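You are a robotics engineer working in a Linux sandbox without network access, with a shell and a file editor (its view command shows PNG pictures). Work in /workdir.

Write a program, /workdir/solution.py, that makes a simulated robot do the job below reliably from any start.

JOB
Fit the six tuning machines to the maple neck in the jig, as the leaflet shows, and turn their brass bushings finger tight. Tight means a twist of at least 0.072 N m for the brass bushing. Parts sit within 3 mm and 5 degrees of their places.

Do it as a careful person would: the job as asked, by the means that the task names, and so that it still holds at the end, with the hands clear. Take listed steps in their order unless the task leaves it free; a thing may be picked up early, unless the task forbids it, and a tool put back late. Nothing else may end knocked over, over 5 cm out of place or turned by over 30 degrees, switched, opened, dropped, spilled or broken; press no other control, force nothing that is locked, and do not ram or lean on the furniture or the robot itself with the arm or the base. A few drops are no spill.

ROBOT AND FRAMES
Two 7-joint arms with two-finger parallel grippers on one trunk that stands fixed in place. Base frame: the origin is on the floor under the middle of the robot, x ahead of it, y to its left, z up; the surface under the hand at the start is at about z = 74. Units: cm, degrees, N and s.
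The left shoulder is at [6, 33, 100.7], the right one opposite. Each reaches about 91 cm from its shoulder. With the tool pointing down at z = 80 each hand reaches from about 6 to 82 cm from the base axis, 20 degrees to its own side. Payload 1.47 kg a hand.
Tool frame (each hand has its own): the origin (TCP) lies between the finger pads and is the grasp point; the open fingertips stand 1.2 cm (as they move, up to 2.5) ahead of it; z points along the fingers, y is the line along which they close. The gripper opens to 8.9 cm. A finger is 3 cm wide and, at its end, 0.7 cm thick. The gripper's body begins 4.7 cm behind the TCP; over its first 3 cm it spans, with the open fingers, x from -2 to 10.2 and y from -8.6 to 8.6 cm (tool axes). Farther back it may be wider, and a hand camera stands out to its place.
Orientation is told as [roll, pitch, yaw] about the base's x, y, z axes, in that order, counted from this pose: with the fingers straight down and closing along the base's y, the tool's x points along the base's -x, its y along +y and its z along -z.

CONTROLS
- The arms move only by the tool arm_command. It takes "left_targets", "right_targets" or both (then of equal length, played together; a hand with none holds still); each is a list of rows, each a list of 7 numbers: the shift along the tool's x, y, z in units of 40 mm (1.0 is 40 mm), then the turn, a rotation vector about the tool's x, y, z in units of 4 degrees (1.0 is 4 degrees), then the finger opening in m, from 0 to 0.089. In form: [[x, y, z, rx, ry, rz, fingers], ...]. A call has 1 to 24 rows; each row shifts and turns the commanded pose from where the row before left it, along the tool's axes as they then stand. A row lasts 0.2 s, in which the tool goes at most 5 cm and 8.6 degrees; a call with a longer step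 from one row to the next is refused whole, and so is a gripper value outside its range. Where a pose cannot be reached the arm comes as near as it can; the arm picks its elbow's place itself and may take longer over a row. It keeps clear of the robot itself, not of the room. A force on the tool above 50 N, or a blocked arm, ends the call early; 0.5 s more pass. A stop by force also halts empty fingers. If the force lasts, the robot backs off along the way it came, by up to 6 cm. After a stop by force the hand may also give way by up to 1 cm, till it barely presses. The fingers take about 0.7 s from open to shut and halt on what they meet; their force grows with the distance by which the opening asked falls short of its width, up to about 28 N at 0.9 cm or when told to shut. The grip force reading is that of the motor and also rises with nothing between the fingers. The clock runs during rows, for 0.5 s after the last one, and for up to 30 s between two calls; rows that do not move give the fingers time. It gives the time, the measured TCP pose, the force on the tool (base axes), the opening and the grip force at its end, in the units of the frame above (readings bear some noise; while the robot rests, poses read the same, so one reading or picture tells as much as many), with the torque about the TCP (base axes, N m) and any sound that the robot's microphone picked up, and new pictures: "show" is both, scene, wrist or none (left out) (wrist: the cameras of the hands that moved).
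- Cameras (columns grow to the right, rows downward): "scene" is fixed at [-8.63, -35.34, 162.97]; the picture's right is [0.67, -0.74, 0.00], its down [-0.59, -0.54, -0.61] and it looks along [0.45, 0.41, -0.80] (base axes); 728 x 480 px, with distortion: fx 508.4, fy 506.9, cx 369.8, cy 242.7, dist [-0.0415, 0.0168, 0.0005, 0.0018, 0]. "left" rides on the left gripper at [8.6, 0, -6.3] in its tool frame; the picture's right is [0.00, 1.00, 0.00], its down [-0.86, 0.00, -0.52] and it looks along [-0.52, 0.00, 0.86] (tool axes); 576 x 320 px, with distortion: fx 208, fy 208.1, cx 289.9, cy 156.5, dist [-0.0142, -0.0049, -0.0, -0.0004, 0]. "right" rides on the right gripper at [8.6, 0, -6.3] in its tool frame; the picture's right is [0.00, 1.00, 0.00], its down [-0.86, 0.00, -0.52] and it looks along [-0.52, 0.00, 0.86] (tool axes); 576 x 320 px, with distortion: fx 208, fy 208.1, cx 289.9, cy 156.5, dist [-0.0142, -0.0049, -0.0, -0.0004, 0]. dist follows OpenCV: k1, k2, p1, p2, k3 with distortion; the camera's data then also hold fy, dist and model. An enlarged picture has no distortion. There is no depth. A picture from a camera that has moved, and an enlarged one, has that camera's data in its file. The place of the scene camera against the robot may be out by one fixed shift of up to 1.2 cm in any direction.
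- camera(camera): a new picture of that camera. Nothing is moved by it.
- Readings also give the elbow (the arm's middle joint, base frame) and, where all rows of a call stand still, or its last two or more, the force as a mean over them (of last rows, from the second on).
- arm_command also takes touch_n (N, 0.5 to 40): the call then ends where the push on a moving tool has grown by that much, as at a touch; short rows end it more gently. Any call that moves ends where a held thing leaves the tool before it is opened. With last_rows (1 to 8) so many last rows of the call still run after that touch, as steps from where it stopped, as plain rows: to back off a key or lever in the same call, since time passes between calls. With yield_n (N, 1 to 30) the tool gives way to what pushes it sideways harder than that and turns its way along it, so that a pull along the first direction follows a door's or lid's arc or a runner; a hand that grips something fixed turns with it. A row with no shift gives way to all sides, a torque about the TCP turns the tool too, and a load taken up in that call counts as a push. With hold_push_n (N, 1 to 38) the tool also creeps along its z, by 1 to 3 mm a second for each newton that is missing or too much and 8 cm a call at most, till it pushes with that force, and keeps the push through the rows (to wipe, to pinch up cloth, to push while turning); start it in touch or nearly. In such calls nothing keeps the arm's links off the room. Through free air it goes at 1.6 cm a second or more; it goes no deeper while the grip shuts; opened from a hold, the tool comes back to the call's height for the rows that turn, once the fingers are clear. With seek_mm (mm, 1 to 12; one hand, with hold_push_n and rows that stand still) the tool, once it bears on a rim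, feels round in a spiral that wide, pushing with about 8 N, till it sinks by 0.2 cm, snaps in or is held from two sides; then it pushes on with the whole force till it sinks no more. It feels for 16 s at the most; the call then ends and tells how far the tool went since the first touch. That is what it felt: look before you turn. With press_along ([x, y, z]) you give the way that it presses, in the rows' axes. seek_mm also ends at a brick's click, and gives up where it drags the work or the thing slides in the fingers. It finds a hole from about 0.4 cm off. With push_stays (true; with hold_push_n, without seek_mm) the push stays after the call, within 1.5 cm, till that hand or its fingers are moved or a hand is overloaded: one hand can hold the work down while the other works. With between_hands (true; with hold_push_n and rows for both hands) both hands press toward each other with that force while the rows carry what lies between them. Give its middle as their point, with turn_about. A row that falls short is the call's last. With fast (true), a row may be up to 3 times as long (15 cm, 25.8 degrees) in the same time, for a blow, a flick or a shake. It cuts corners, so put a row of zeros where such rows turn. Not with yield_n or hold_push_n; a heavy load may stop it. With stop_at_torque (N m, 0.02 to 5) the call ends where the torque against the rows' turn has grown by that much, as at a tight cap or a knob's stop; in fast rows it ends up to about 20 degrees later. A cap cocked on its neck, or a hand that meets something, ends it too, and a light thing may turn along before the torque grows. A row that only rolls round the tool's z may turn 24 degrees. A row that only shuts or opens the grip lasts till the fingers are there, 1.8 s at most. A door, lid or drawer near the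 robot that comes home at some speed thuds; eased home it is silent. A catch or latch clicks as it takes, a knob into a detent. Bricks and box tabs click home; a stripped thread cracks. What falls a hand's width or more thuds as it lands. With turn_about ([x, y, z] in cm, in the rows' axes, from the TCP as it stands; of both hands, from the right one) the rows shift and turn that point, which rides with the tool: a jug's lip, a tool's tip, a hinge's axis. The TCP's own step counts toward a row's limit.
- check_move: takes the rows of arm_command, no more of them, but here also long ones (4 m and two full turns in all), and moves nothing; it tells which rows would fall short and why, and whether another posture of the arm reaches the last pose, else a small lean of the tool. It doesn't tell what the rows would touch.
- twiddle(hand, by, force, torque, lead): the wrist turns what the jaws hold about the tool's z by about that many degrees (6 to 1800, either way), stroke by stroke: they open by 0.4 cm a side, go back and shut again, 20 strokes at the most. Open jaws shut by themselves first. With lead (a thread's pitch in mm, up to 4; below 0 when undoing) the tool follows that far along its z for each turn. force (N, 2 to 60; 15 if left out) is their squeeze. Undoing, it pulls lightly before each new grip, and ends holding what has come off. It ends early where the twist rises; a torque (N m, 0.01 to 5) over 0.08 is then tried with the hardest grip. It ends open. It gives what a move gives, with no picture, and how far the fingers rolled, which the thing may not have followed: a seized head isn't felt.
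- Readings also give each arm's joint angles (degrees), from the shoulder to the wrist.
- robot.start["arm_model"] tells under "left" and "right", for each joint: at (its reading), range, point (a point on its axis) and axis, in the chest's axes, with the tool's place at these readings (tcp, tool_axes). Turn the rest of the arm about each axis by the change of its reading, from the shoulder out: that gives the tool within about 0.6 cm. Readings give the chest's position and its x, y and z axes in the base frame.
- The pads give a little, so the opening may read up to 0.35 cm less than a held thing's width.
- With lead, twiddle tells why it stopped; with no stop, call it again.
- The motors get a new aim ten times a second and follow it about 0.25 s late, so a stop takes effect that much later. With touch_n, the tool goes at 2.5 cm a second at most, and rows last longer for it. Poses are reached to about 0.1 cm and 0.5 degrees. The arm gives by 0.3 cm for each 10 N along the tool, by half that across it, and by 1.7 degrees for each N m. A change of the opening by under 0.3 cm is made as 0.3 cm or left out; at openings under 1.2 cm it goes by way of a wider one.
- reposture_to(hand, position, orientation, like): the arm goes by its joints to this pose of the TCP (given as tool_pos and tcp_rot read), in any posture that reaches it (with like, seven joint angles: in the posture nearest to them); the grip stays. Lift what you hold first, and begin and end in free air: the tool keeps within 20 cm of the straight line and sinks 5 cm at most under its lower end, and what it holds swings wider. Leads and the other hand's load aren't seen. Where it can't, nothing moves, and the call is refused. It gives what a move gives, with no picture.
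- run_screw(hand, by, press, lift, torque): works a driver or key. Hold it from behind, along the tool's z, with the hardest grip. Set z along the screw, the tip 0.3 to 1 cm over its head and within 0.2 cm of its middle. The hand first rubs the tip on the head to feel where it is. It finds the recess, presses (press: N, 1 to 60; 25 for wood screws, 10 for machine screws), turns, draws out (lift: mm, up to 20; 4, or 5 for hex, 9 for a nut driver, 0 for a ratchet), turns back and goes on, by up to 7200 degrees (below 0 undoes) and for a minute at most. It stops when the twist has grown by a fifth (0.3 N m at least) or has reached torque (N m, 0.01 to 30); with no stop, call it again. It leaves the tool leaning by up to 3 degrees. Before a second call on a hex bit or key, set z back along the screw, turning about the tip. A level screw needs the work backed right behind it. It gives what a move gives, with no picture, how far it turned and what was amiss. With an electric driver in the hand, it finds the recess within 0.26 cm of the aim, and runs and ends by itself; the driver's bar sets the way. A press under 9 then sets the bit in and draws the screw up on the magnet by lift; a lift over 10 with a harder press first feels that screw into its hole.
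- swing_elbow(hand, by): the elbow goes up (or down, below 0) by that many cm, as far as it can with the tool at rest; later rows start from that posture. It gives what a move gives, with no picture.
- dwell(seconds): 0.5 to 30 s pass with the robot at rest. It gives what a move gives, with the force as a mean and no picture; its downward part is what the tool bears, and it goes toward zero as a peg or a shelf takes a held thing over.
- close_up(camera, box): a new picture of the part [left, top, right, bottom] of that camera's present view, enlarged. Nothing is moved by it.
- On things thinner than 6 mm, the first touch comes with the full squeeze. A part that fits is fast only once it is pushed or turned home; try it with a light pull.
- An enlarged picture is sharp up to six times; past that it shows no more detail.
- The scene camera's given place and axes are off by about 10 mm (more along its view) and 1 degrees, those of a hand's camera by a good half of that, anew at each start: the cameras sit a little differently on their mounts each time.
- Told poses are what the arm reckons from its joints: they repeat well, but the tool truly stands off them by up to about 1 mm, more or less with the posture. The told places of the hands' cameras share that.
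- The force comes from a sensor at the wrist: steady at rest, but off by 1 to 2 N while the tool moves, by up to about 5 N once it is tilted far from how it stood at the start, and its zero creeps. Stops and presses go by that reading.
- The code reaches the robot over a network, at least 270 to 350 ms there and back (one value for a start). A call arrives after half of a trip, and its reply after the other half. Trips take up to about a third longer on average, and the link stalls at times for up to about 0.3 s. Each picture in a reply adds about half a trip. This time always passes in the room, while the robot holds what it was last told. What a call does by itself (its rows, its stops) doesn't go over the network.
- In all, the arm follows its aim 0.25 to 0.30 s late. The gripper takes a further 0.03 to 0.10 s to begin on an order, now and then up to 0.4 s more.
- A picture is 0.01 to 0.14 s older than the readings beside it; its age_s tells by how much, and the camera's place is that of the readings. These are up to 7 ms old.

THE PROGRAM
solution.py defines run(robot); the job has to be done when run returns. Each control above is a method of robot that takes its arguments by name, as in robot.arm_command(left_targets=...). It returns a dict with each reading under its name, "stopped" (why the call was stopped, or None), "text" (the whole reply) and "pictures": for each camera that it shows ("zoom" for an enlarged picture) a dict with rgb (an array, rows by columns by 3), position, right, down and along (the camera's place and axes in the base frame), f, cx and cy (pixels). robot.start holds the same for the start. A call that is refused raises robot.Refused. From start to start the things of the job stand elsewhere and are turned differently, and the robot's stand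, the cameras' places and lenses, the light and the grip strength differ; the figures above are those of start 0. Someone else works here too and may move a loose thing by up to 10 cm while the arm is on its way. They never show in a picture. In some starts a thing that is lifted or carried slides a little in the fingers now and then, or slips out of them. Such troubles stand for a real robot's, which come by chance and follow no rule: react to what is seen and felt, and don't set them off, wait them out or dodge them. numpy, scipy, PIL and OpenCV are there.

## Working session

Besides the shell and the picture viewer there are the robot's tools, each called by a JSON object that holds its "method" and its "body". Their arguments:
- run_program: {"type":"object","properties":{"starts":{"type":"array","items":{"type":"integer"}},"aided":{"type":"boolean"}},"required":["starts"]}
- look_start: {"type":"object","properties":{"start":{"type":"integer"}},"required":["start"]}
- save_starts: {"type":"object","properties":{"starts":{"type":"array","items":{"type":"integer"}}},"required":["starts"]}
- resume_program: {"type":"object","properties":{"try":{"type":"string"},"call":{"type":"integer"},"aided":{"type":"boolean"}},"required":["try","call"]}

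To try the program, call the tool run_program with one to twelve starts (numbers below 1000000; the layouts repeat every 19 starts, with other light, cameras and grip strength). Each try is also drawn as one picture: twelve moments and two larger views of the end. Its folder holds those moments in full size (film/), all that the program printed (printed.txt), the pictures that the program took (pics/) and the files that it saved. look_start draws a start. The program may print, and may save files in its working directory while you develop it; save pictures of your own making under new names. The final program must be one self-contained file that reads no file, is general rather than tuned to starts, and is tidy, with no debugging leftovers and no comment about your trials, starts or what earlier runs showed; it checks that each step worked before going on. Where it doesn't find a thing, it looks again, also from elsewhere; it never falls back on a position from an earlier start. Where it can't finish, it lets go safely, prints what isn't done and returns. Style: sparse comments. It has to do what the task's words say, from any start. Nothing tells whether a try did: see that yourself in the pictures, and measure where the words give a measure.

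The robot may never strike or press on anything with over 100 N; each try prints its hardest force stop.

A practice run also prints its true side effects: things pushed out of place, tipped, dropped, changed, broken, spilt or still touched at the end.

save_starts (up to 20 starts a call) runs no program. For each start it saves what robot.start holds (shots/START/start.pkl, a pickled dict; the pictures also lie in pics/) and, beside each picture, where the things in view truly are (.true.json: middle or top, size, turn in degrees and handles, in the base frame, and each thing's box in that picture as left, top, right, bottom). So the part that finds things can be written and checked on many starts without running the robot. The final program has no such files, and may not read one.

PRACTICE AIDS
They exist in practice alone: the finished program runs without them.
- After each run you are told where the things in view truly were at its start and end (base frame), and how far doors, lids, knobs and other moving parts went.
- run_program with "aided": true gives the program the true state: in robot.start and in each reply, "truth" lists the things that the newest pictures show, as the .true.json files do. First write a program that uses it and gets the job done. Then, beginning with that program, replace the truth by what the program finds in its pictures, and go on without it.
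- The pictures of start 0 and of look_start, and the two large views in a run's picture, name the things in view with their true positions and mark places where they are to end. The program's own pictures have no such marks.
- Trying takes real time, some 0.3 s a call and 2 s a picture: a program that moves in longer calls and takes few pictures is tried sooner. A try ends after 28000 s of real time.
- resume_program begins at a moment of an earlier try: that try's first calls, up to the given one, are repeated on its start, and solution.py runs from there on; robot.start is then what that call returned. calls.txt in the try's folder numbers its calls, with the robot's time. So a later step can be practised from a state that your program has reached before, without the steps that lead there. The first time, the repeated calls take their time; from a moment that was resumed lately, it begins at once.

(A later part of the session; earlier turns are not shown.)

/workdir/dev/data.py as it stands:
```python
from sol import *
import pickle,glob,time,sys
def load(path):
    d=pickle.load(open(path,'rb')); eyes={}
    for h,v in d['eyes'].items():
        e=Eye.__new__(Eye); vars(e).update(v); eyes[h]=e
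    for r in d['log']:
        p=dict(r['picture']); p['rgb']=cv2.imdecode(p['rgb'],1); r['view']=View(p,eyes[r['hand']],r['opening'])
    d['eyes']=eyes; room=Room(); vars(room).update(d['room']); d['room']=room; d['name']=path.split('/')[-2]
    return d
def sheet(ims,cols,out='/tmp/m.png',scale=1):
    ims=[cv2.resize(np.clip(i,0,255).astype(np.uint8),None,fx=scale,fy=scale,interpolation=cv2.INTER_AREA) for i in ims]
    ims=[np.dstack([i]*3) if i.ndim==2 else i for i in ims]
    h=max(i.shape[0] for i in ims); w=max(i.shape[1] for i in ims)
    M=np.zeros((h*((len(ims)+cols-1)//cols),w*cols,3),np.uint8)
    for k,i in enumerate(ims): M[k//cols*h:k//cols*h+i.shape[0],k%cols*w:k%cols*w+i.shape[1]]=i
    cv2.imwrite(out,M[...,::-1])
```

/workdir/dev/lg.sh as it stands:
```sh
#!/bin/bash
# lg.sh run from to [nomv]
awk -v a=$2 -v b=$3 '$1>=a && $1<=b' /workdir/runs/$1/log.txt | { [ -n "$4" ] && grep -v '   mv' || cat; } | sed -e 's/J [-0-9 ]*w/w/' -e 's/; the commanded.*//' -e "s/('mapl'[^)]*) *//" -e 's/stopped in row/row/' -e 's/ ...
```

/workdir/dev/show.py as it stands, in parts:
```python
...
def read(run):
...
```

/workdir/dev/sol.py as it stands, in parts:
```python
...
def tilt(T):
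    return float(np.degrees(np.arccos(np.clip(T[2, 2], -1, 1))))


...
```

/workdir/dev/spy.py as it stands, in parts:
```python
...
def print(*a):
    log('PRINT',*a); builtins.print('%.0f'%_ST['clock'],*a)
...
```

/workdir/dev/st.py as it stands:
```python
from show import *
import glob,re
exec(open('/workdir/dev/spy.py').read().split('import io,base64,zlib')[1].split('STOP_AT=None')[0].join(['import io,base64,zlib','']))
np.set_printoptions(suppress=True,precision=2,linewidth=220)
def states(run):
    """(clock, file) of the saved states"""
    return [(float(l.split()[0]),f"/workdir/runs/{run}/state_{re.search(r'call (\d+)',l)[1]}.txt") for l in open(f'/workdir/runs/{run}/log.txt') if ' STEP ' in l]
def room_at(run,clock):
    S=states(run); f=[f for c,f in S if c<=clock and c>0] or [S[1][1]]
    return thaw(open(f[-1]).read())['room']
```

View /tmp/m.png

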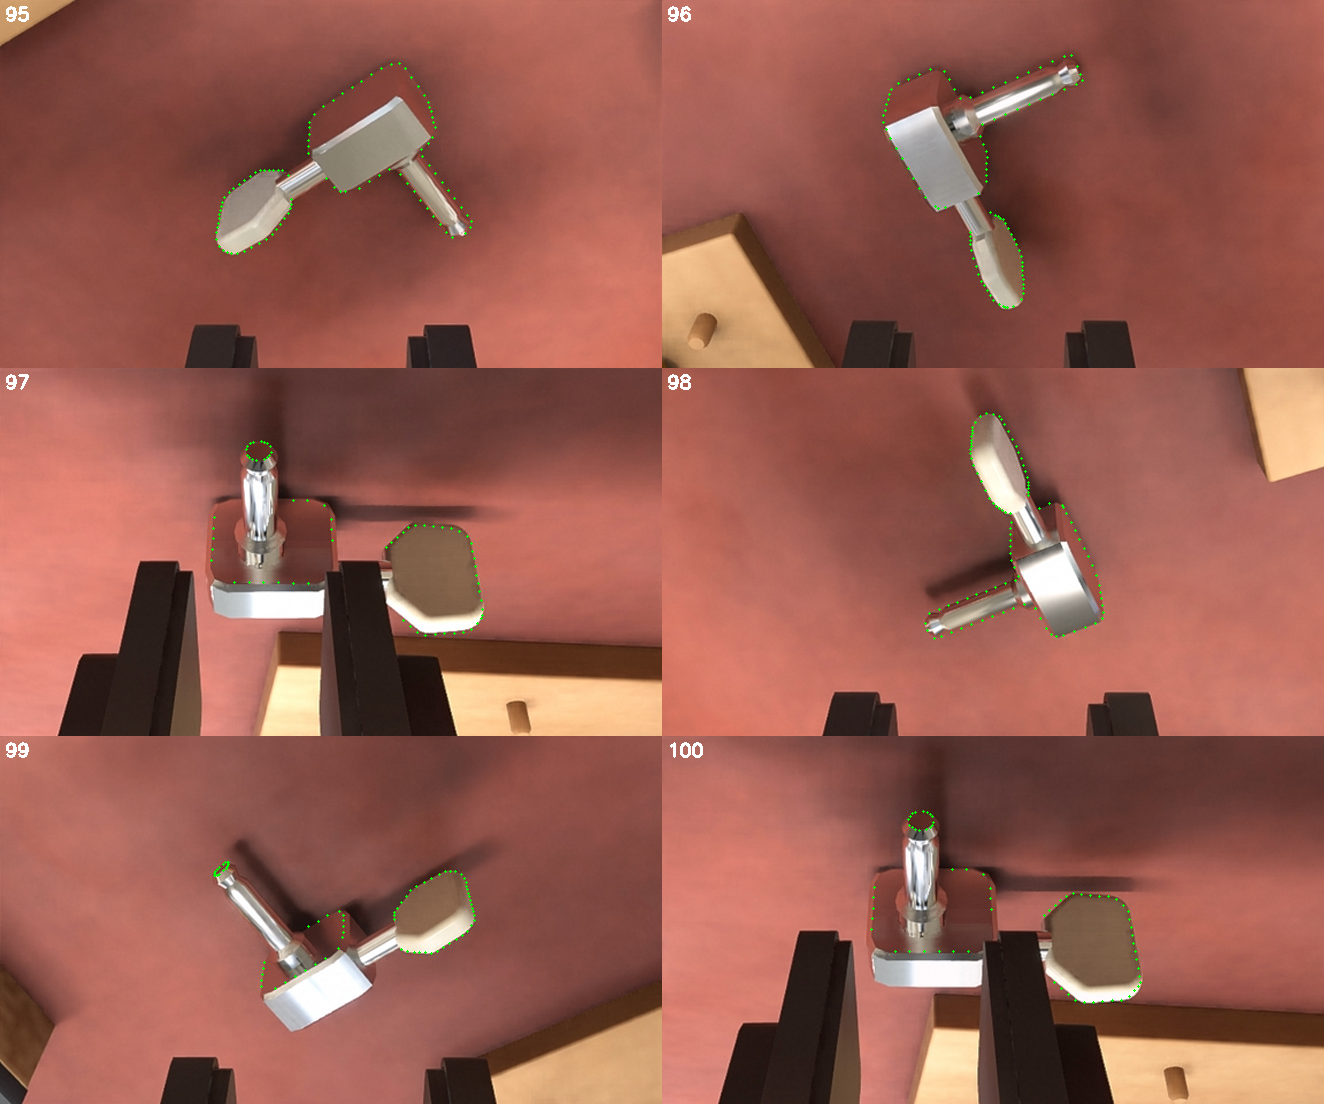

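```bash
cd /workdir && dev/lg.sh 029_start195 225 1990 nomv | grep -v "  pic\| pic \|sight_jig\|truth\|gauge\|sight_\|seated" | cut -c1-130
```

```text
 232 DROP tipped tuning machine [45.6 -7.5 88. ]
 234 PRINT dev drop; trying again
 236 STEP fit_tuner (0,) call 104 real 149
 253 identify tuning machine [39, 40] 0.92 [ 48.08 -12.26 74.1 ] y32.1 t0.1 foot 74.10
 262 identify tuning machine [41, 42] 0.93 [ 48.05 -12.28 74.11] y32.1 t0.1 foot 74.11
 267 fit pick [43] 0.94 [ 48.07 -12.32 74.06] y32.2 t0.0 d [ 0.01 -0.04 0. ] [ 0. -0. 0.]
 290 STEP fit_tuner (1,) call 131 real 190
 298 identify tuning machine [47, 48] 0.99 [ 51.78 -14.37 74.08] y-56.3 t0.3 foot 74.07
 302 fit pick [49] 0.92 [ 51.75 -14.36 74.06] y-56.3 t0.0 d [-0.02 0.01 0. ] [ 0. -0. -0.1]
 312 DROP tuning machine [50.9 -1.2 85.3] from jig [ 2.4 -4.3]
 312 PRINT dev drop; trying again
 314 STEP fit_tuner (1,) call 145 real 205
 337 identify tuning machine [53, 54] 0.92 [ 60.89 -13.96 74.02] y9.5 t0.8 foot 74.00
 346 identify tuning machine [55, 56] 0.87 [ 40.86 -15.69 74.09] y-47.5 t2.7 foot 74.03
 350 fit pick [57] 0.97 [ 40.83 -15.66 74.06] y-47.5 t0.0 d [-0. -0.01 0. ] [ 0. -0. 0.1]
 371 STEP fit_tuner (2,) call 175 real 250
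 378 identify tuning machine [61, 62] 0.83 [ 60.86 -13.97 74. ] y9.4 t1.0 foot 73.98
 388 fit pick [63] 0.94 [ 60.84 -13.99 74.06] y9.5 t0.0 d [-0.04 -0.01 0. ] [ 0. -0. 0.1]
 400 DROP tipped tuning machine [ 60.9 -14. 86.4]
 403 PRINT dev drop; trying again
 404 STEP fit_tuner (2,) call 190 real 275
 435 identify tuning machine [67, 68] 0.87 [54.09 -9. 75.07] y96.1 t88.3 foot 74.09
 448 identify tuning machine [69, 70] 0.92 [52.2 -5.17 74.12] y-129.5 t0.2 foot 74.12
 462 fit pick [71] 1.00 [52.25 -5.25 74.06] y-129.3 t0.0 d [ 0.06 -0.08 0. ] [ 0. -0. 0.2]
 485 identify tuning machine [72, 73] 0.97 [ 42.74 -10.9 74.11] y-129.2 t0.2 foot 74.10
 488 fit pick [74] 1.00 [ 42.72 -10.97 74.06] y-128.8 t0.0 d [-0.01 -0.06 0. ] [-0. -0. 0.4]
 514 STEP fit_tuner (3,) call 239 real 360
 521 identify tuning machine [79, 80] 0.99 [ 42.13 -30.76 74.08] y-97.8 t0.4 foot 74.07
 525 fit pick [81] 0.99 [ 42.11 -30.79 74.06] y-97.3 t0.0 d [-0.02 -0.01 0. ] [ 0. -0. 0.5]
 538 DROP tuning machine [45.8 1.8 85.4] from jig [-2.7 -1.4]
 538 PRINT dev drop; trying again
 540 STEP fit_tuner (3,) call 253 real 377
 579 identify tuning machine [86, 87] 0.30 [40.89 2.03 77.04] y-16.1 t108.0 foot 75.58
 603 identify tuning machine [88, 89] 0.34 [41.55 9.86 72.03] y-90.8 t87.5 foot 70.99
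 628 identify tuning machine [90, 91] 0.97 [ 35.93 -29.89 74.03] y153.8 t0.7 foot 74.01
 632 fit pick [92] 0.99 [ 35.91 -29.88 74.06] y154.1 t0.0 d [-0.01 -0.01 0. ] [-0. -0. 0.3]
 654 STEP fit_tuner (4,) call 292 real 473
 661 identify tuning machine [96, 97] 0.54 [51.22 -7.52 73.34] y-169.7 t14.0 foot 73.07
 685 identify tuning machine [98, 99] 0.88 [51.78 -7.41 74.07] y-177.6 t0.3 foot 74.06
 693 fit pick [100] 0.97 [51.8 -7.36 74.06] y-177.4 t0.0 d [0.02 0.04 0. ] [-0. 0. 0.1]
 705 DROP tuning machine [47.4 1.3 86.1] from jig [-1.1 -1.8]
 705 PRINT dev drop; trying again
 706 STEP fit_tuner (4,) call 310 real 518
 734 identify tuning machine [103, 104] 0.82 [52.92 -9.26 75.04] y24.8 t90.6 foot 74.05
 746 identify tuning machine [105, 106] 0.79 [52.93 -9.27 75.05] y48.9 t90.4 foot 74.06
 756 fit pick [107] 0.84 [52.95 -9.25 75.05] y48.9 t90.4 d [0.02 0.03 0. ] [-0. 0. 0.]
 777 identify tuning machine [108, 109] 0.85 [ 44. -10.49 75.01] y90.7 t89.1 foot 74.02
 787 fit pick [110] 0.65 [ 44.06 -10.6 75.04] y90.4 t89.1 d [ 0.05 -0.11 -0. ] [ 0. -0. -0.3]
 814 identify tuning machine [111, 112] 0.99 [ 52.42 -12.6 74.09] y-52.2 t0.2 foot 74.09
 818 fit pick [113] 0.96 [ 52.44 -12.59 74.06] y-52.0 t0.0 d [0.02 0.01 0. ] [ 0. -0. 0.2]
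 845 STEP fit_tuner (5,) call 369 real 618
 878 identify tuning machine [125, 126] 0.99 [46.76 -1.08 77.07] y168.8 t0.6 foot 77.06
 886 identify tuning machine [127, 128] 0.97 [46.76 -1.08 77.11] y168.7 t0.4 foot 77.10
 888 fit pick [129] 1.00 [46.78 -1.07 77.12] y168.8 t0.0 d [0.03 0.01 0. ] [-0. -0. 0.1]
 901 DROP tipped tuning machine [46.9 -1.1 89.1]
 903 PRINT dev drop; trying again
 904 STEP fit_tuner (5,) call 404 real 657
 938 identify tuning machine [134, 135] 0.74 [ 40.06 -13.69 75.34] y-92.7 t104.3 foot 74.03
 961 identify tuning machine [136, 137] 0.81 [ 40.04 -13.68 75.37] y-86.3 t104.1 foot 74.04
 968 fit pick [138] 0.62 [ 40.03 -13.67 75.39] y-85.8 t104.1 d [-0.01 -0. 0. ] [-0. 0. 0.5]
 992 identify tuning machine [139, 140] 0.81 [ 42.24 -10.67 74.99] y43.9 t91.5 foot 73.98
1000 fit pick [141] 0.82 [ 42.27 -10.68 75.07] y44.7 t91.5 d [ 0.04 0.01 -0. ] [ 0. -0. 0.8]
1007 PRINT the tuning machine slipped out of the fingers; trying again
1012 STEP fit_tuner (5,) call 444 real 749
1025 identify tuning machine [143, 144] 0.97 [ 43.89 -10.29 74.05] y-163.6 t0.9 foot 74.03
1034 identify tuning machine [145, 146] 0.99 [ 43.88 -10.27 74.02] y-163.7 t0.8 foot 74.01
1037 fit pick [147] 0.97 [ 43.89 -10.29 74.06] y-163.3 t0.0 d [ 0.02 -0.03 0. ] [-0. -0. 0.4]
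1059 STEP lay_neck () call 470 real 785
1078 fit measure_neck [152, 153] 0.95 [35.02 4.92 74.02] y4.5 t0.0 d [ 0.11 -0.02 -0.03] [0. 0. 0.2]
1084 fit pick_neck [155] 0.93 [35.01 4.91 74. ] y4.4 t0.0 d [ 0.04 -0. -0.03] [-0. 0. -0.1]
1115 fit lay_neck [163] 0.94 [48.55 3.1 77.6 ] y-0.0 t0.3 d [ 0.05 -0.05 -0.06] [-0.3 0. -0.1]
1115 STEP fit_bushing (0,) call 502 real 826
1132 identify bushing [164, 165] 0.92 [57.86 -4.98 74.89] y-52.3 t98.5 foot 73.98
1132 PRINT a bushing cannot be got at; trying again
1140 STEP fit_bushing (0,) call 511 real 842
1147 identify bushing [166, 167] 0.93 [30.25 -9.02 75.04] y65.3 t0.2 foot 75.04
1150 fit pick [168] 0.99 [30.28 -9.04 75.06] y66.6 t0.0 d [ 0.03 -0.02 -0. ] [-0. 0. 1.2]
1154 PRINT the fingers met something over a bushing; trying again
1158 STEP fit_bushing (0,) call 521 real 854
1165 identify bushing [169, 170] 0.90 [30.3 -8.97 75.03] y62.6 t0.4 foot 75.03
1168 fit pick [171] 0.99 [30.32 -8.99 75.06] y65.5 t0.0 d [ 0.02 -0.01 -0. ] [-0. 0. 2.9]
1172 PRINT the fingers met something over a bushing; trying again
1176 STEP fit_bushing (0,) call 531 real 866
1183 identify bushing [172, 173] 0.11 [ 42.53 -19.63 80.54] y85.8 t177.6 foot 79.02
1183 PRINT a bushing is not where it was; trying again
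1190 STEP fit_bushing (0,) call 537 real 878
1217 identify bushing [178, 179] 0.95 [ 38.67 -23.43 74.04] y95.2 t0.2 foot 74.04
1220 fit pick [180] 1.00 [ 38.67 -23.44 74.06] y95.5 t0.0 d [-0.01 -0.01 -0. ] [-0. -0. 0.2]
1232 DROP tipped bushing [ 38.8 -23.4 85.8]
1235 PRINT dev drop; trying again
1236 STEP fit_bushing (0,) call 561 real 910
1259 identify bushing [184, 185] 0.94 [ 43.99 -20.84 74.95] y-51.6 t99.6 foot 74.02
1269 identify bushing [186, 187] 0.78 [ 46.89 -26.43 74.56] y43.8 t78.4 foot 73.97
1282 fit pick [188] 0.97 [ 46.89 -26.45 74.65] y42.4 t78.4 d [-0.01 -0.03 -0. ] [-0. 0. -1.4]
1304 identify bushing [189, 190] 0.95 [ 43.03 -11.61 74.93] y60.0 t99.9 foot 73.99
1310 fit pick [191] 0.98 [ 43.07 -11.66 75. ] y59.8 t99.9 d [ 0.03 -0.05 -0. ] [ 0. -0. -0.2]
1332 identify bushing [192, 193] 0.94 [ 42.65 -11.6 74.45] y76.5 t71.3 foot 73.98
1338 fit pick [194] 0.99 [ 42.7 -11.6 74.53] y76.2 t71.3 d [ 0.06 -0.01 -0. ] [-0. -0. -0.3]
1372 identify bushing [195, 196] 0.95 [ 53.68 -12.07 74.05] y92.6 t0.7 foot 74.05
1375 fit pick [197] 0.99 [ 53.73 -12.04 74.06] y92.3 t0.0 d [ 0.05 0.02 -0. ] [-0. 0. -0.3]
1498 STEP fit_bushing (1,) call 675 real 1150
1506 identify bushing [201, 202] 0.99 [ 58.98 -25.86 74.07] y44.0 t0.6 foot 74.06
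1509 fit pick [203] 0.98 [ 58.99 -25.89 74.06] y42.8 t0.0 d [ 0. -0.04 -0. ] [-0. 0. -1.1]
1521 DROP bushing [ 54.5 -10.2 84.7] from jig [ 5.9 -13.3]
1521 PRINT dev drop; trying again
1525 STEP fit_bushing (1,) call 691 real 1167
1546 identify bushing [206, 207] 0.95 [ 56.4 -16.7 74.06] y105.8 t1.0 foot 74.05
1554 identify bushing [208, 209] 0.95 [ 56.42 -16.69 74.04] y45.0 t0.6 foot 74.03
1557 fit pick [210] 1.00 [ 56.45 -16.66 74.06] y44.7 t0.0 d [ 0.03 0.02 -0. ] [-0. 0. -0.3]
1575 STEP fit_bushing (2,) call 716 real 1204
1582 identify bushing [212, 213] 1.00 [ 30.29 -22.2 74.08] y-167.9 t0.2 foot 74.08
1585 fit pick [214] 0.98 [ 30.3 -22.21 74.06] y-167.9 t0.0 d [ 0.02 -0.01 -0. ] [-0. 0. -0.]
1598 DROP tipped bushing [ 30.3 -22.2 84.9]
1600 PRINT dev drop; trying again
1602 STEP fit_bushing (2,) call 731 real 1225
1613 identify bushing [216, 217] 0.94 [ 29.16 -19.26 74.83] y51.4 t94.8 foot 73.98
1624 identify bushing [218, 219] 0.98 [ 43.95 -20.81 74.88] y-51.1 t99.3 foot 73.95
1632 fit pick [220] 0.98 [ 44.01 -20.82 74.99] y-51.3 t99.3 d [ 0.05 -0.01 -0. ] [ 0. -0. -0.1]
1655 identify bushing [221, 222] 0.86 [ 43.06 -11.35 74.42] y54.1 t70.2 foot 73.98
1665 fit pick [223] 0.83 [ 43.04 -11.36 74.51] y53.6 t70.2 d [-0.03 -0.01 -0. ] [-0. 0. -0.5]
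1698 identify bushing [224, 225] 0.96 [ 53.69 -12.09 74.08] y89.7 t0.7 foot 74.07
1702 fit pick [226] 0.99 [ 53.71 -12.1 74.06] y89.7 t0.0 d [ 0.01 -0.02 -0. ] [-0. 0. 0.]
1720 STEP fit_bushing (3,) call 784 real 1335
1726 identify bushing [228, 229] 0.99 [ 29.21 -19.26 74.85] y52.6 t93.2 foot 74.02
1735 fit pick [230] 0.98 [ 29.21 -19.32 74.89] y52.4 t93.2 d [-0. -0.07 -0. ] [ 0. 0. -0.2]
1758 identify bushing [231, 232] 0.95 [ 42.49 -11.55 74.46] y82.1 t71.1 foot 74.00
1764 fit pick [233] 0.98 [ 42.61 -11.53 74.52] y81.8 t71.1 d [ 0.12 0.02 -0. ] [-0. -0. -0.3]
1792 identify bushing [234, 235] 0.96 [ 53.63 -12.14 74.03] y106.9 t0.6 foot 74.02
1795 fit pick [236] 1.00 [ 53.65 -12.13 74.06] y106.8 t0.0 d [ 0.02 0. -0. ] [-0. 0. -0.2]
1807 DROP tipped bushing [ 53.6 -12.2 84.2]
1809 PRINT dev drop; trying again
1811 STEP fit_bushing (3,) call 828 real 1423
1835 identify bushing [240, 241] 0.87 [ 43.81 -18.97 74.47] y102.3 t70.8 foot 74.01
1846 identify bushing [242, 243] 0.87 [ 43.84 -18.99 74.44] y103.0 t70.5 foot 73.99
1853 fit pick [244] 0.96 [ 43.85 -19.02 74.51] y102.7 t70.5 d [ 0.01 -0.04 -0. ] [-0. -0. -0.3]
1879 identify bushing [245, 246] 0.96 [ 53.63 -12.06 74.07] y1.6 t0.8 foot 74.06
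1882 fit pick [247] 0.98 [ 53.66 -12.05 74.06] y1.5 t0.0 d [ 0.02 -0.01 -0. ] [-0. 0. -0.1]
1901 STEP fit_bushing (4,) call 869 real 1493
1908 identify bushing [249, 250] 0.99 [30.38 -8.97 75.02] y6.6 t0.2 foot 75.02
1912 fit pick [251] 0.99 [30.37 -8.97 75.06] y6.5 t0.0 d [-0. -0. -0.] [-0. 0. -0.1]
1924 DROP tipped bushing [30.4 -9. 85.2]
1928 PRINT dev drop; trying again
1929 STEP fit_bushing (4,) call 884 real 1515
1961 identify bushing [256, 257] 0.86 [57.87 -5.03 74.95] y-63.5 t98.7 foot 74.04
1961 PRINT a bushing cannot be got at; trying again
1968 STEP fit_bushing (4,) call 899 real 1553
1976 identify bushing [258, 259] 0.90 [57.86 -5. 74.9 ] y-65.9 t98.1 foot 73.99
1976 PRINT a bushing cannot be got at; trying again
1984 STEP fit_bushing (4,) call 905 real 1568
```

```bash
cd /workdir && python dev/show.py 029_start195 166,167,168,171,251,258 1.15 2; dev/lg.sh 029_start195 1148 1173 | grep " mv" | cut -c1-150;  dev/lg.sh 029_start195 1909 1920 | grep " mv"| cut -c1-150; grep "PARTS" runs/029_start195/log.txt; python - <<'E'
import json,glob
for l in (2,5,6,15,16,17,18):
    T={}
    for f in glob.glob(f'shots/{l}/pics/*.true.json'):
        d=json.load(open(f)); d=d if isinstance(d,list) else d.get('things',d)
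        for t in d: T[str(t.get('centre'))]=t
    for t in T.values():
        if 'peg' in t['name'] or (t['name'][0] in 'bt' and t['foot_top_z'][0]>74.5): print(l,{k:v for k,v in t.items() if k!='box'})
E
```

```text
1150 mv r [30.27 -9.03 80.96] [177.6 -0.1 -0.1] u-47 w 2.32 F [0.0, -0.1, 0.0] M [0.04, 0.0, -0.01] miss [ 0.02 -0.01 0. ] 
1152 mv r [30.29 -9. 80.21] [178.9 0. -0.1] u-46 w 2.32 F [0.0, -0.3, 0.1] M [0.06, -0.01, 0.0] miss [ 0.01 0.04 -0.05] 
1154 mv r [30.35 -8.94 78.32] [178.8 0. -0.1] u-46 w 2.32 F [-0.1, -0.1, -0.1] M [0.04, -0.01, 0.0] miss [0.07 0.1 0.36] ["row 5 (right hand): the for
1156 mv r [30.28 -9.01 78.31] [178.8 0. -0.1] u-46 w 2.32 F [-0.2, -0.2, 0.3] M [0.06, -0.02, 0.0] miss [-0.07 -0.07 -0.01] 
1158 mv r [30.27 -8.99 85.5 ] [178.8 0. -0.1] u-46 w 2.32 F [-0.2, -0.3, 0.0] M [0.06, -0.02, -0.01] miss [-0.01 0.02 0. ] 
1161 mv r [ 30.65 -10.29 85.6 ] [94.8 -0.2 -0.1] u-128 w 2.32 F [0.0, -0.1, -0.1] M [0.03, 0.0, -0.01] miss [ 0.01 -0.02 0.01] 
1165 mv r [31.57 -8.88 85.6 ] [174.8 0.1 0.4] u-49 w 2.32 F [-0.2, -0.2, -0.1] M [0.04, -0.03, 0.0] miss [0.02 0.02 0.01] 
1168 mv r [30.25 -8.98 80.96] [175.1 -0.3 0.2] u-49 w 2.32 F [0.0, -0.1, 0.0] M [0.03, -0.01, 0.0] miss [-0.05 -0. 0. ] 
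1170 mv r [30.4 -8.99 80.21] [177.9 -0.1 -0.2] u-46 w 2.32 F [0.0, -0.2, 0.1] M [0.04, 0.01, 0.0] miss [ 0.08 -0. -0.05] 
1172 mv r [30.36 -8.89 78.3 ] [178.2 0.4 0.2] u-48 w 2.32 F [-0.2, -0.6, 1.4] M [0.05, -0.02, 0.0] miss [0.04 0.1 0.34] ["row 5 (right hand): the forc
1173 mv r [30.28 -9. 78.28] [178.2 0.4 0.2] u-48 w 2.32 F [-0.2, -0.1, 0.3] M [0.04, -0.01, 0.0] miss [-0.08 -0.11 -0.02] 
1912 mv r [30.35 -8.86 80.91] [-90.8 -0.1 -0.1] u44 w 2.36 F [0.0, 0.2, -0.3] M [-0.03, 0.0, -0.01] miss [-0.03 0.1 -0.05] 
1914 mv r [30.35 -8.9 80.2 ] [-91.3 -0.1 0. ] u44 w 2.36 F [0.0, 0.0, -0.3] M [0.01, 0.0, -0.01] miss [-0.02 0.07 -0.06] 
1916 mv r [30.42 -8.87 78.23] [-90.8 -0.1 0.2] u44 w 2.36 F [0.0, -0.9, 5.0] M [-0.11, -0.09, -0.02] miss [0.05 0.1 0.27] 
1917 mv r [30.52 -8.79 78.31] [-90.8 0.1 0.5] u44 w 1.48 F [0.8, -0.1, 6.1] M [-0.01, -0.08, -0.03] miss [0.12 0.13 0.22] 
1918 mv r [30.32 -8.97 82.2 ] [-90.8 -0.1 0.2] u44 w 1.2 F [-0.1, 0.2, -0.4] M [-0.02, -0.02, -0.01] miss [-0.14 -0.12 -0.2 ] 
 202 PARTS [('b', [58.8, -26.0], np.float64(0.82)), ('t', [35.3, -30.9], np.float64(0.92)), ('t', [43.4, -31.0], np.float64(0.88)), ('t', [51.6, -12.9], np.float64(0.89)), ('t', [42.0, -14.8], np.float64(0.87)), ('b', [30.3, -22.2], np.float64(0.96)), ('b', [38.7, -23.5], np.float64(0.92)), ('t', [44.2, -7.8], np.float64(0.91)), ('b', [30.0, -8.8], np.float64(0.96)), ('b', [52.9, -5.8], np.float64(0.95))] clutter [([30.0, -16.0, 73.0], [37.0, -5.0, 75.0]), ([30.0, -17.0, 73.0], [37.0, -5.0, 75.0])]
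2 {'name': 'brass bushing', 'centre': [37.4, -5.5, 75.7], 'size': [1.6, 1.6, 1.5], 'yaw': -46.0, 'tilt': 0, 'foot_top_z': [75.0, 76.5]}
2 {'name': 'small peg board', 'centre': [34.1, -11.2, 74.9], 'size': [13.0, 8.0, 1.8], 'yaw': -86.0, 'tilt': 0, 'foot_top_z': [74.0, 75.8]}
5 {'name': 'brass bushing', 'centre': [30.3, -9.0, 75.7], 'size': [1.6, 1.6, 1.5], 'yaw': 97.0, 'tilt': 0, 'foot_top_z': [75.0, 76.5]}
5 {'name': 'small peg board', 'centre': [33.7, -10.4, 74.9], 'size': [13.0, 8.0, 1.8], 'yaw': -90.0, 'tilt': 0, 'foot_top_z': [74.0, 75.8]}
6 {'name': 'brass bushing', 'centre': [26.3, -24.0, 75.7], 'size': [1.6, 1.6, 1.5], 'yaw': -108.0, 'tilt': 0, 'foot_top_z': [75.0, 76.5]}
6 {'name': 'small peg board', 'centre': [26.1, -27.7, 74.9], 'size': [13.0, 8.0, 1.8], 'yaw': -90.0, 'tilt': 0, 'foot_top_z': [74.0, 75.8]}
15 {'name': 'brass bushing', 'centre': [30.2, -19.6, 75.7], 'size': [1.6, 1.6, 1.5], 'yaw': -105.0, 'tilt': 0, 'foot_top_z': [75.0, 76.5]}
15 {'name': 'brass bushing', 'centre': [33.4, -15.3, 75.7], 'size': [1.6, 1.6, 1.5], 'yaw': -25.0, 'tilt': 0, 'foot_top_z': [75.0, 76.5]}
15 {'name': 'small peg board', 'centre': [33.1, -20.7, 74.9], 'size': [13.0, 8.0, 1.8], 'yaw': -80.0, 'tilt': 0, 'foot_top_z': [74.0, 75.8]}
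16 {'name': 'brass bushing', 'centre': [32.6, -27.2, 75.7], 'size': [1.6, 1.6, 1.5], 'yaw': -95.0, 'tilt': 0, 'foot_top_z': [75.0, 76.5]}
16 {'name': 'small peg board', 'centre': [34.1, -21.3, 74.9], 'size': [13.0, 8.0, 1.8], 'yaw': -110.0, 'tilt': 0, 'foot_top_z': [74.0, 75.8]}
17 {'name': 'brass bushing', 'centre': [34.3, -14.7, 75.7], 'size': [1.6, 1.6, 1.5], 'yaw': 110.0, 'tilt': 0, 'foot_top_z': [75.0, 76.5]}
17 {'name': 'small peg board', 'centre': [37.1, -13.6, 74.9], 'size': [13.0, 8.0, 1.8], 'yaw': -87.0, 'tilt': 0, 'foot_top_z': [74.0, 75.8]}
18 {'name': 'brass bushing', 'centre': [32.3, -12.1, 75.7], 'size': [1.6, 1.6, 1.5], 'yaw': 169.0, 'tilt': 0, 'foot_top_z': [75.0, 76.5]}
18 {'name': 'small peg board', 'centre': [32.3, -15.2, 74.9], 'size': [13.0, 8.0, 1.8], 'yaw': -103.0, 'tilt': 0, 'foot_top_z': [74.0, 75.8]}
```

View /tmp/m.png

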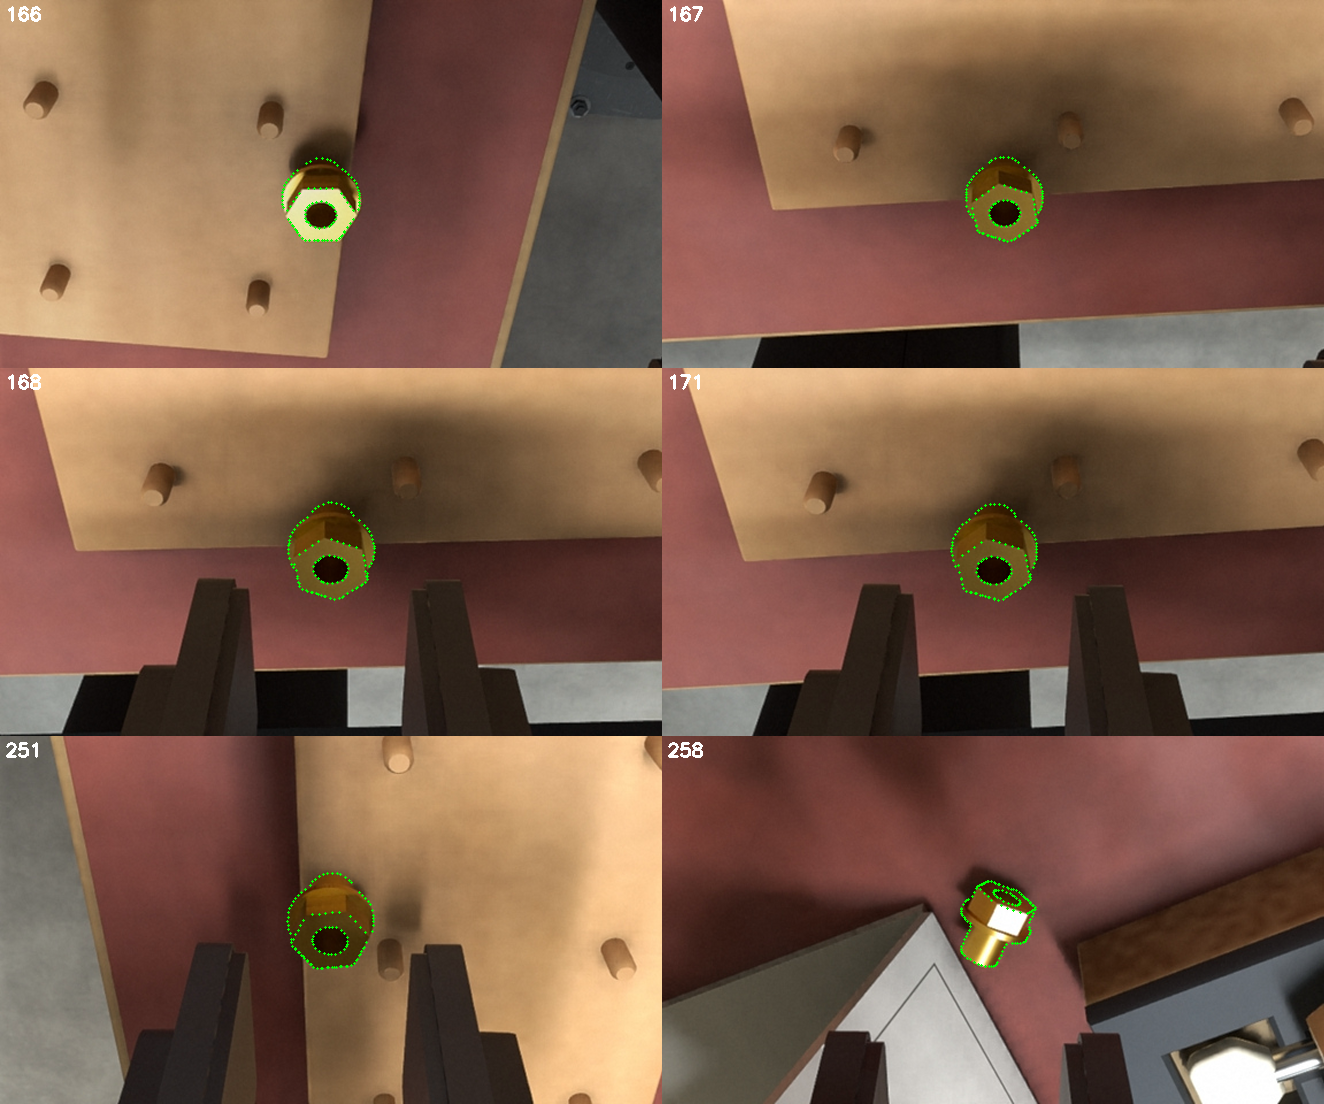

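```bash
cd /workdir && for r in runs/01[4-9]* runs/02*; do n=$(grep -c "held thing left" $r/log.txt 2>/dev/null); echo -n "$(basename $r):$n "; done; echo; grep -h -B2 "held thing left" runs/01[789]*/log.txt runs/02[0-68]*/log.txt | grep " mv" | sed -e 's/J [-0-9 ]*w/w/' -e 's/F \[.*miss/miss/' -e 's/  */ /g' | cut -c1-170
```

```text
014_start0: 014_start17: 014_start18: 014_start2: 014_start3: 014_start6: 015_start0: 016_start100: 016_start101: 016_start102: 016_start103: 016_start104: 016_start105: 016_start106: 016_start107: 016_start109: 016_start110: 016_start111: 016_start99: 017_start0:0 017_start2:1 017_start8:1 018_start0:1 018_start1:0 018_start3:0 018_start8:2 019_start0: 020_start3: 021_start0: 022_start0: 023_start0: 024_start190:0 024_start191:0 025_start198:1 025_start207:0 026_start193:0 026_start217:1 027_start196:0 027_start200:1 028_start197:1 028_start208:0 029_start195:1 029_start215:1 
1820 mv r [46.36 4.4 82.2 ] [ 9.4 -0.2 0. ] u146 w 1.95 miss [-0.01 -0.03 0.08] 
1822 mv r [46.36 4.39 82.19] [ 9.3 -0.2 -0. ] u146 w 1.95 miss [-0.01 -0.02 0.03] 
1824 mv r [46.44 4.4 82.4 ] [ 9.3 -0.2 -0. ] u146 w 0.57 miss [0.08 0. 0.22] ['stopped in row 1 (right hand): the held thing left the tool; the commanded pose is now the 
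 479 mv r [43.32 -4.08 77.89] [91.2 0. -0.1] u-127 w 1.15 miss [ 0. -0. 0.05] 
 480 mv r [43.26 -4.11 80.82] [91.2 0. 0. ] u-127 w 1.15 miss [-0.06 -0.03 -0.04] 
 485 mv r [46.21 4.29 85.66] [-161.6 0.1 0. ] u-24 w 0.0 miss [-1.73 -5.28 -0.03] ['stopped in row 16 (right hand): the held thing left the tool; the commanded pose is no
 365 mv r [ 53.25 -32.82 78.78] [144.8 0. -0.1] u-35 w 0.55 miss [ 0.01 0. -0.01] 
 367 mv r [ 53.21 -32.81 81.74] [144.9 0. -0.1] u-35 w 0.55 miss [-0.04 0.01 -0.05] 
 369 mv r [ 50.37 -23.27 86.2 ] [174.9 0. -0.2] u-17 w 0.0 miss [ 8.95 -30.22 0.02] ['stopped in row 6 (right hand): the held thing left the tool; the commanded pose is n
 212 mv r [50.06 -3.54 79. ] [-11.8 -0.2 -0.3] u134 w 0.55 miss [-0.02 0.01 -0.02] 
 214 mv r [50.04 -3.54 82.04] [-11.8 -0.2 -0.3] u134 w 0.55 miss [-0.03 0. 0.03] 
 216 mv r [50.19 0.49 83.1 ] [-75.1 -0.1 -0.1] u68 w 0.0 miss [-0.17 -8.13 -2.11] ['stopped in row 9 (right hand): the held thing left the tool; the commanded pose is now
1078 mv r [ 44.65 -13.94 77.23] [-103.2 0. -0.2] u51 w 1.52 miss [ 0.01 -0.03 -0.04] 
1080 mv r [ 44.6 -13.94 80.27] [-103.2 0. -0.1] u51 w 1.52 miss [-0.05 -0.01 0.02] 
1082 mv r [49. 6.61 84.98] [-87.3 -0.2 -0.1] u50 w 0.0 miss [-1.49 -6.57 -0.05] ['stopped in row 8 (right hand): the held thing left the tool; the commanded pose is now t
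 356 mv r [ 36.76 -20.88 78.65] [-118. -0. -0.1] u41 w 1.78 miss [-0. 0.04 -0.03] 
 357 mv r [ 36.76 -20.88 78.66] [-118. -0. -0.1] u41 w 0.56 miss [-0. 0.02 -0.01] 
 359 mv r [ 36.79 -20.89 82.9 ] [-118. 0.1 0. ] u41 w 0.0 miss [0.03 0. 0.04] ['stopped in row 3 (right hand): the held thing left the tool; the commanded pose is now the
 426 mv r [ 36.76 -20.9 78.57] [-118.2 -0.1 -0.1] u40 w 0.55 miss [-0.01 0.02 -0.03] 
 428 mv r [ 36.7 -20.94 82.79] [-118.2 -0.1 -0.1] u40 w 0.55 miss [-0.06 -0.03 0.01] 
 431 mv r [42.1 -2.11 84.62] [157.5 -0.1 -0.1] u-63 w 0.0 miss [ -4.36 -15.22 -1.35] ['stopped in row 12 (right hand): the held thing left the tool; the commanded pose is
 375 mv r [ 62.09 -18.12 78.64] [-177.4 0. 0. ] u-12 w 0.55 miss [ 0.01 -0.03 -0.02] 
 377 mv r [ 62.05 -18.11 82.86] [-177.4 0. 0. ] u-12 w 0.55 miss [-0.03 -0. 0.01] 
 378 mv r [ 62.1 -18.08 90.63] [-177.3 0. 0. ] u-12 w 0.0 miss [ 15.84 -31.31 4.59] ['stopped in row 4 (right hand): the held thing left the tool; the commanded pose is n
```

```bash
cd /workdir && dev/lg.sh 029_start195 756 778 | cut -c1-150 | grep -v " pic"; echo; dev/lg.sh 029_start195 968 1008 | cut -c1-150| grep -v " pic"; python dev/show.py 029_start195 136,137,138,139,140,141 1.0 3; cd dev; python - <<'E'
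from st import *
P,F=read('029_start195')
for f in F:
    if f['fit']=='identify' and tilt(f['P'])>30 and f['views'][0]<150: print(f['views'],f['share'],f['P'][2].round(2))
E
```

```text
 756 mv r [56.07 -9.4 79.9 ] [ -2.2 -10.2 0.1] u142 w 1.8 F [-0.2, 0.2, 0.1] M [-0.02, -0.03, -0.01] miss [ 0.01 -0.01 0.04] 
 756 truth ('tuni', [46.2, -2.5, 78.9], 169.0, 0)
 758 mv r [56.03 -9.41 79.21] [ -2.3 -10.1 0.1] u142 w 1.8 F [0.0, 0.0, 0.1] M [0.01, 0.0, 0.0] miss [-0.05 -0.05 0.04] 
 760 mv r [56.04 -9.38 76.86] [ -1.7 -10.1 0.1] u141 w 1.8 F [0.0, 0.1, 0.0] M [-0.02, 0.0, 0.0] miss [-0.04 -0.02 -0.01] 
 761 mv r [56.03 -9.39 76.85] [ -1.8 -10.1 0.1] u141 w 0.56 F [0.0, 0.1, 0.0] M [-0.01, 0.0, -0.01] miss [-0.03 -0.02 -0.01] 
 762 mv r [56.07 -9.41 81.04] [ -1.8 -10.1 0.1] u143 w 0.56 F [0.1, 0.2, -0.4] M [-0.02, 0.0, -0.01] miss [ 0.02 -0.03 -0.02] 
 765 mv r [ 45.26 -11.79 79.86] [-45.6 -34.4 -0.4] u41 w 0.56 F [-0.1, 0.1, -0.1] M [0.0, 0.0, 0.0] miss [ 0.06 -0.04 0.05] 
 768 mv r [ 45.2 -11.74 77.82] [-45.8 -33.9 0.1] u38 w 0.56 F [-0.2, 0.0, -0.4] M [-0.01, -0.03, 0.01] miss [-0. 0.01 0.26] ["row 12 (right hand): the
 769 mv r [ 45.21 -11.74 77.83] [-45.8 -33.9 0.1] u38 w 1.8 F [-0.2, 0.0, -0.1] M [-0.01, -0.03, 0.01] miss [0.01 0. 0.01] 
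 771 mv r [ 45.17 -11.67 81.84] [-45.7 -33.9 0.1] u45 w 1.8 F [0.1, 0.0, 0.0] M [-0.01, 0.01, -0.01] miss [-0.04 0.07 0.02] 
 773 mv r [ 42.29 -11.6 85.26] [-20.4 0. -0.1] u129 w 1.8 F [0.1, -0.2, 0.0] M [0.03, 0.01, 0.0] miss [0.04 0.06 0.06] 
 773 truth ('tuni', [46.2, -2.5, 78.9], 169.0, 0)
 777 mv r [ 43.51 -10.62 85.22] [-100.6 0. -0.2] u49 w 1.8 F [-0.2, 0.1, 0.1] M [-0.02, -0.03, 0.0] miss [ 0.01 -0.05 0.02] 
 777 truth ('tuni', [46.2, -2.5, 78.9], 169.0, 0)
 777 identify tuning machine [108, 109] 0.85 [ 44. -10.49 75.01] y90.7 t89.1 foot 74.02

 968 mv r [ 37.13 -12.54 81.62] [144.7 0. 0.3] u-69 w 1.8 F [-0.1, -0.1, 0.0] M [0.01, -0.02, 0.0] miss [ 0.06 0.02 -0.08] 
 969 mv r [ 36.99 -12.56 80.98] [145.3 0. -0.2] u-68 w 1.8 F [-0.1, -0.1, 0.1] M [0.03, -0.01, 0.0] miss [-0.05 0.01 -0.02] 
 971 mv r [ 37.06 -12.54 78.71] [145.3 0. 0.2] u-68 w 1.8 F [0.3, -0.4, 0.0] M [0.08, 0.04, -0.01] miss [0.02 0.03 0.01] 
 973 mv r [ 37.06 -12.53 78.7 ] [145.3 -0.1 0.3] u-68 w 0.52 F [-0.1, -0.1, -0.1] M [0.02, -0.01, 0.0] miss [ 0.01 0.03 -0.01] 
 974 mv r [ 37.07 -12.57 82.92] [145.2 -0.1 0.2] u-68 w 0.52 F [-0.2, -0.1, -0.4] M [0.02, -0.02, -0.01] miss [ 0.01 -0.03 0.02] 
 979 mv r [ 43.86 -14.76 79.48] [-75.7 20.4 -0. ] u123 w 0.52 F [0.0, 0.0, -0.5] M [0.01, 0.0, -0.01] miss [ 0.09 -0.03 0. ] 
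 982 mv r [ 43.81 -14.67 77.49] [-75.7 19.9 0.2] u125 w 0.52 F [0.1, 0.0, 0.4] M [0.0, -0.01, -0.01] miss [0.04 0.06 0.26] ["row 12 (right hand): the 
 984 mv r [ 43.8 -14.67 77.48] [-75.7 19.9 0.2] u125 w 1.8 F [0.0, 0.0, 0.1] M [0.01, 0.0, -0.01] miss [-0.01 0. -0.01] 
 985 mv r [ 43.79 -14.69 81.48] [-75.7 19.9 0.3] u119 w 1.8 F [-0.1, 0.2, 0.3] M [-0.04, -0.02, -0.02] miss [-0.02 -0.02 -0. ] 
 988 mv r [ 42.26 -11.65 84.73] [-20.4 0.1 0.1] u129 w 1.8 F [0.0, 0.0, -0.1] M [0.01, 0.0, -0.01] miss [-0.05 -0.03 -0.02] 
 992 mv r [ 43.54 -10.56 84.72] [-100.8 0.1 0. ] u48 w 1.8 F [-0.2, -0.2, -0.1] M [0.03, -0.03, 0.0] miss [-0.01 -0.03 -0.03] 
 992 identify tuning machine [139, 140] 0.81 [ 42.24 -10.67 74.99] y43.9 t91.5 foot 73.98
1000 mv r [45.6 -9.82 79.78] [-165.9 0. -0.1] u-16 w 1.8 F [-0.3, -0.3, -0.2] M [0.06, -0.03, 0.0] miss [0.02 0.01 0.01] 
1002 mv r [45.59 -9.81 79.08] [-165.2 -0.2 0. ] u-15 w 1.8 F [0.0, 0.0, 0.0] M [0.01, -0.01, 0.0] miss [-0.01 -0.01 0.01] 
1004 mv r [45.63 -9.81 76.78] [-165.3 -0.1 0. ] u-16 w 1.8 F [-0.1, -0.1, 0.0] M [0.02, -0.02, 0.0] miss [ 0.03 -0.01 0.01] 
1006 mv r [45.59 -9.82 76.74] [-165.3 -0.1 0. ] u-16 w 0.56 F [0.1, -0.1, -0.1] M [0.01, 0.01, 0.0] miss [-0.03 -0.01 -0.04] 
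1007 mv r [45.58 -9.81 80.99] [-165.3 -0.1 0. ] u-16 w 0.0 F [-0.1, 0.0, -0.2] M [0.01, -0.01, -0.01] miss [-0.02 0. 0.03] ['row 3 (right hand): the h
1007 PRINT the tuning machine slipped out of the fingers; trying again
1008 mv r [45.58 -9.81 80.99] [-165.3 -0.1 0. ] u-16 w 1.8 F [0.0, -0.1, -0.1] M [0.02, 0.01, -0.01] miss [0. 0. 0.] 
[67, 68] 0.8713450292397661 [ 1.    0.01  0.03 75.07]
[86, 87] 0.3010752688172043 [ 0.95 -0.09 -0.31 77.04]
[88, 89] 0.3402777777777778 [-0.1   0.99  0.04 72.03]
[103, 104] 0.8195876288659794 [ 1.    0.01 -0.01 75.04]
[105, 106] 0.788659793814433 [ 1.    0.01 -0.01 75.05]
[108, 109] 0.8518518518518519 [ 1.    0.02  0.02 75.01]
[134, 135] 0.7398843930635838 [ 0.96  0.16 -0.25 75.34]
[136, 137] 0.8076923076923077 [ 0.95  0.19 -0.24 75.37]
[139, 140] 0.8134715025906736 [ 1.    0.02 -0.03 74.99]
```

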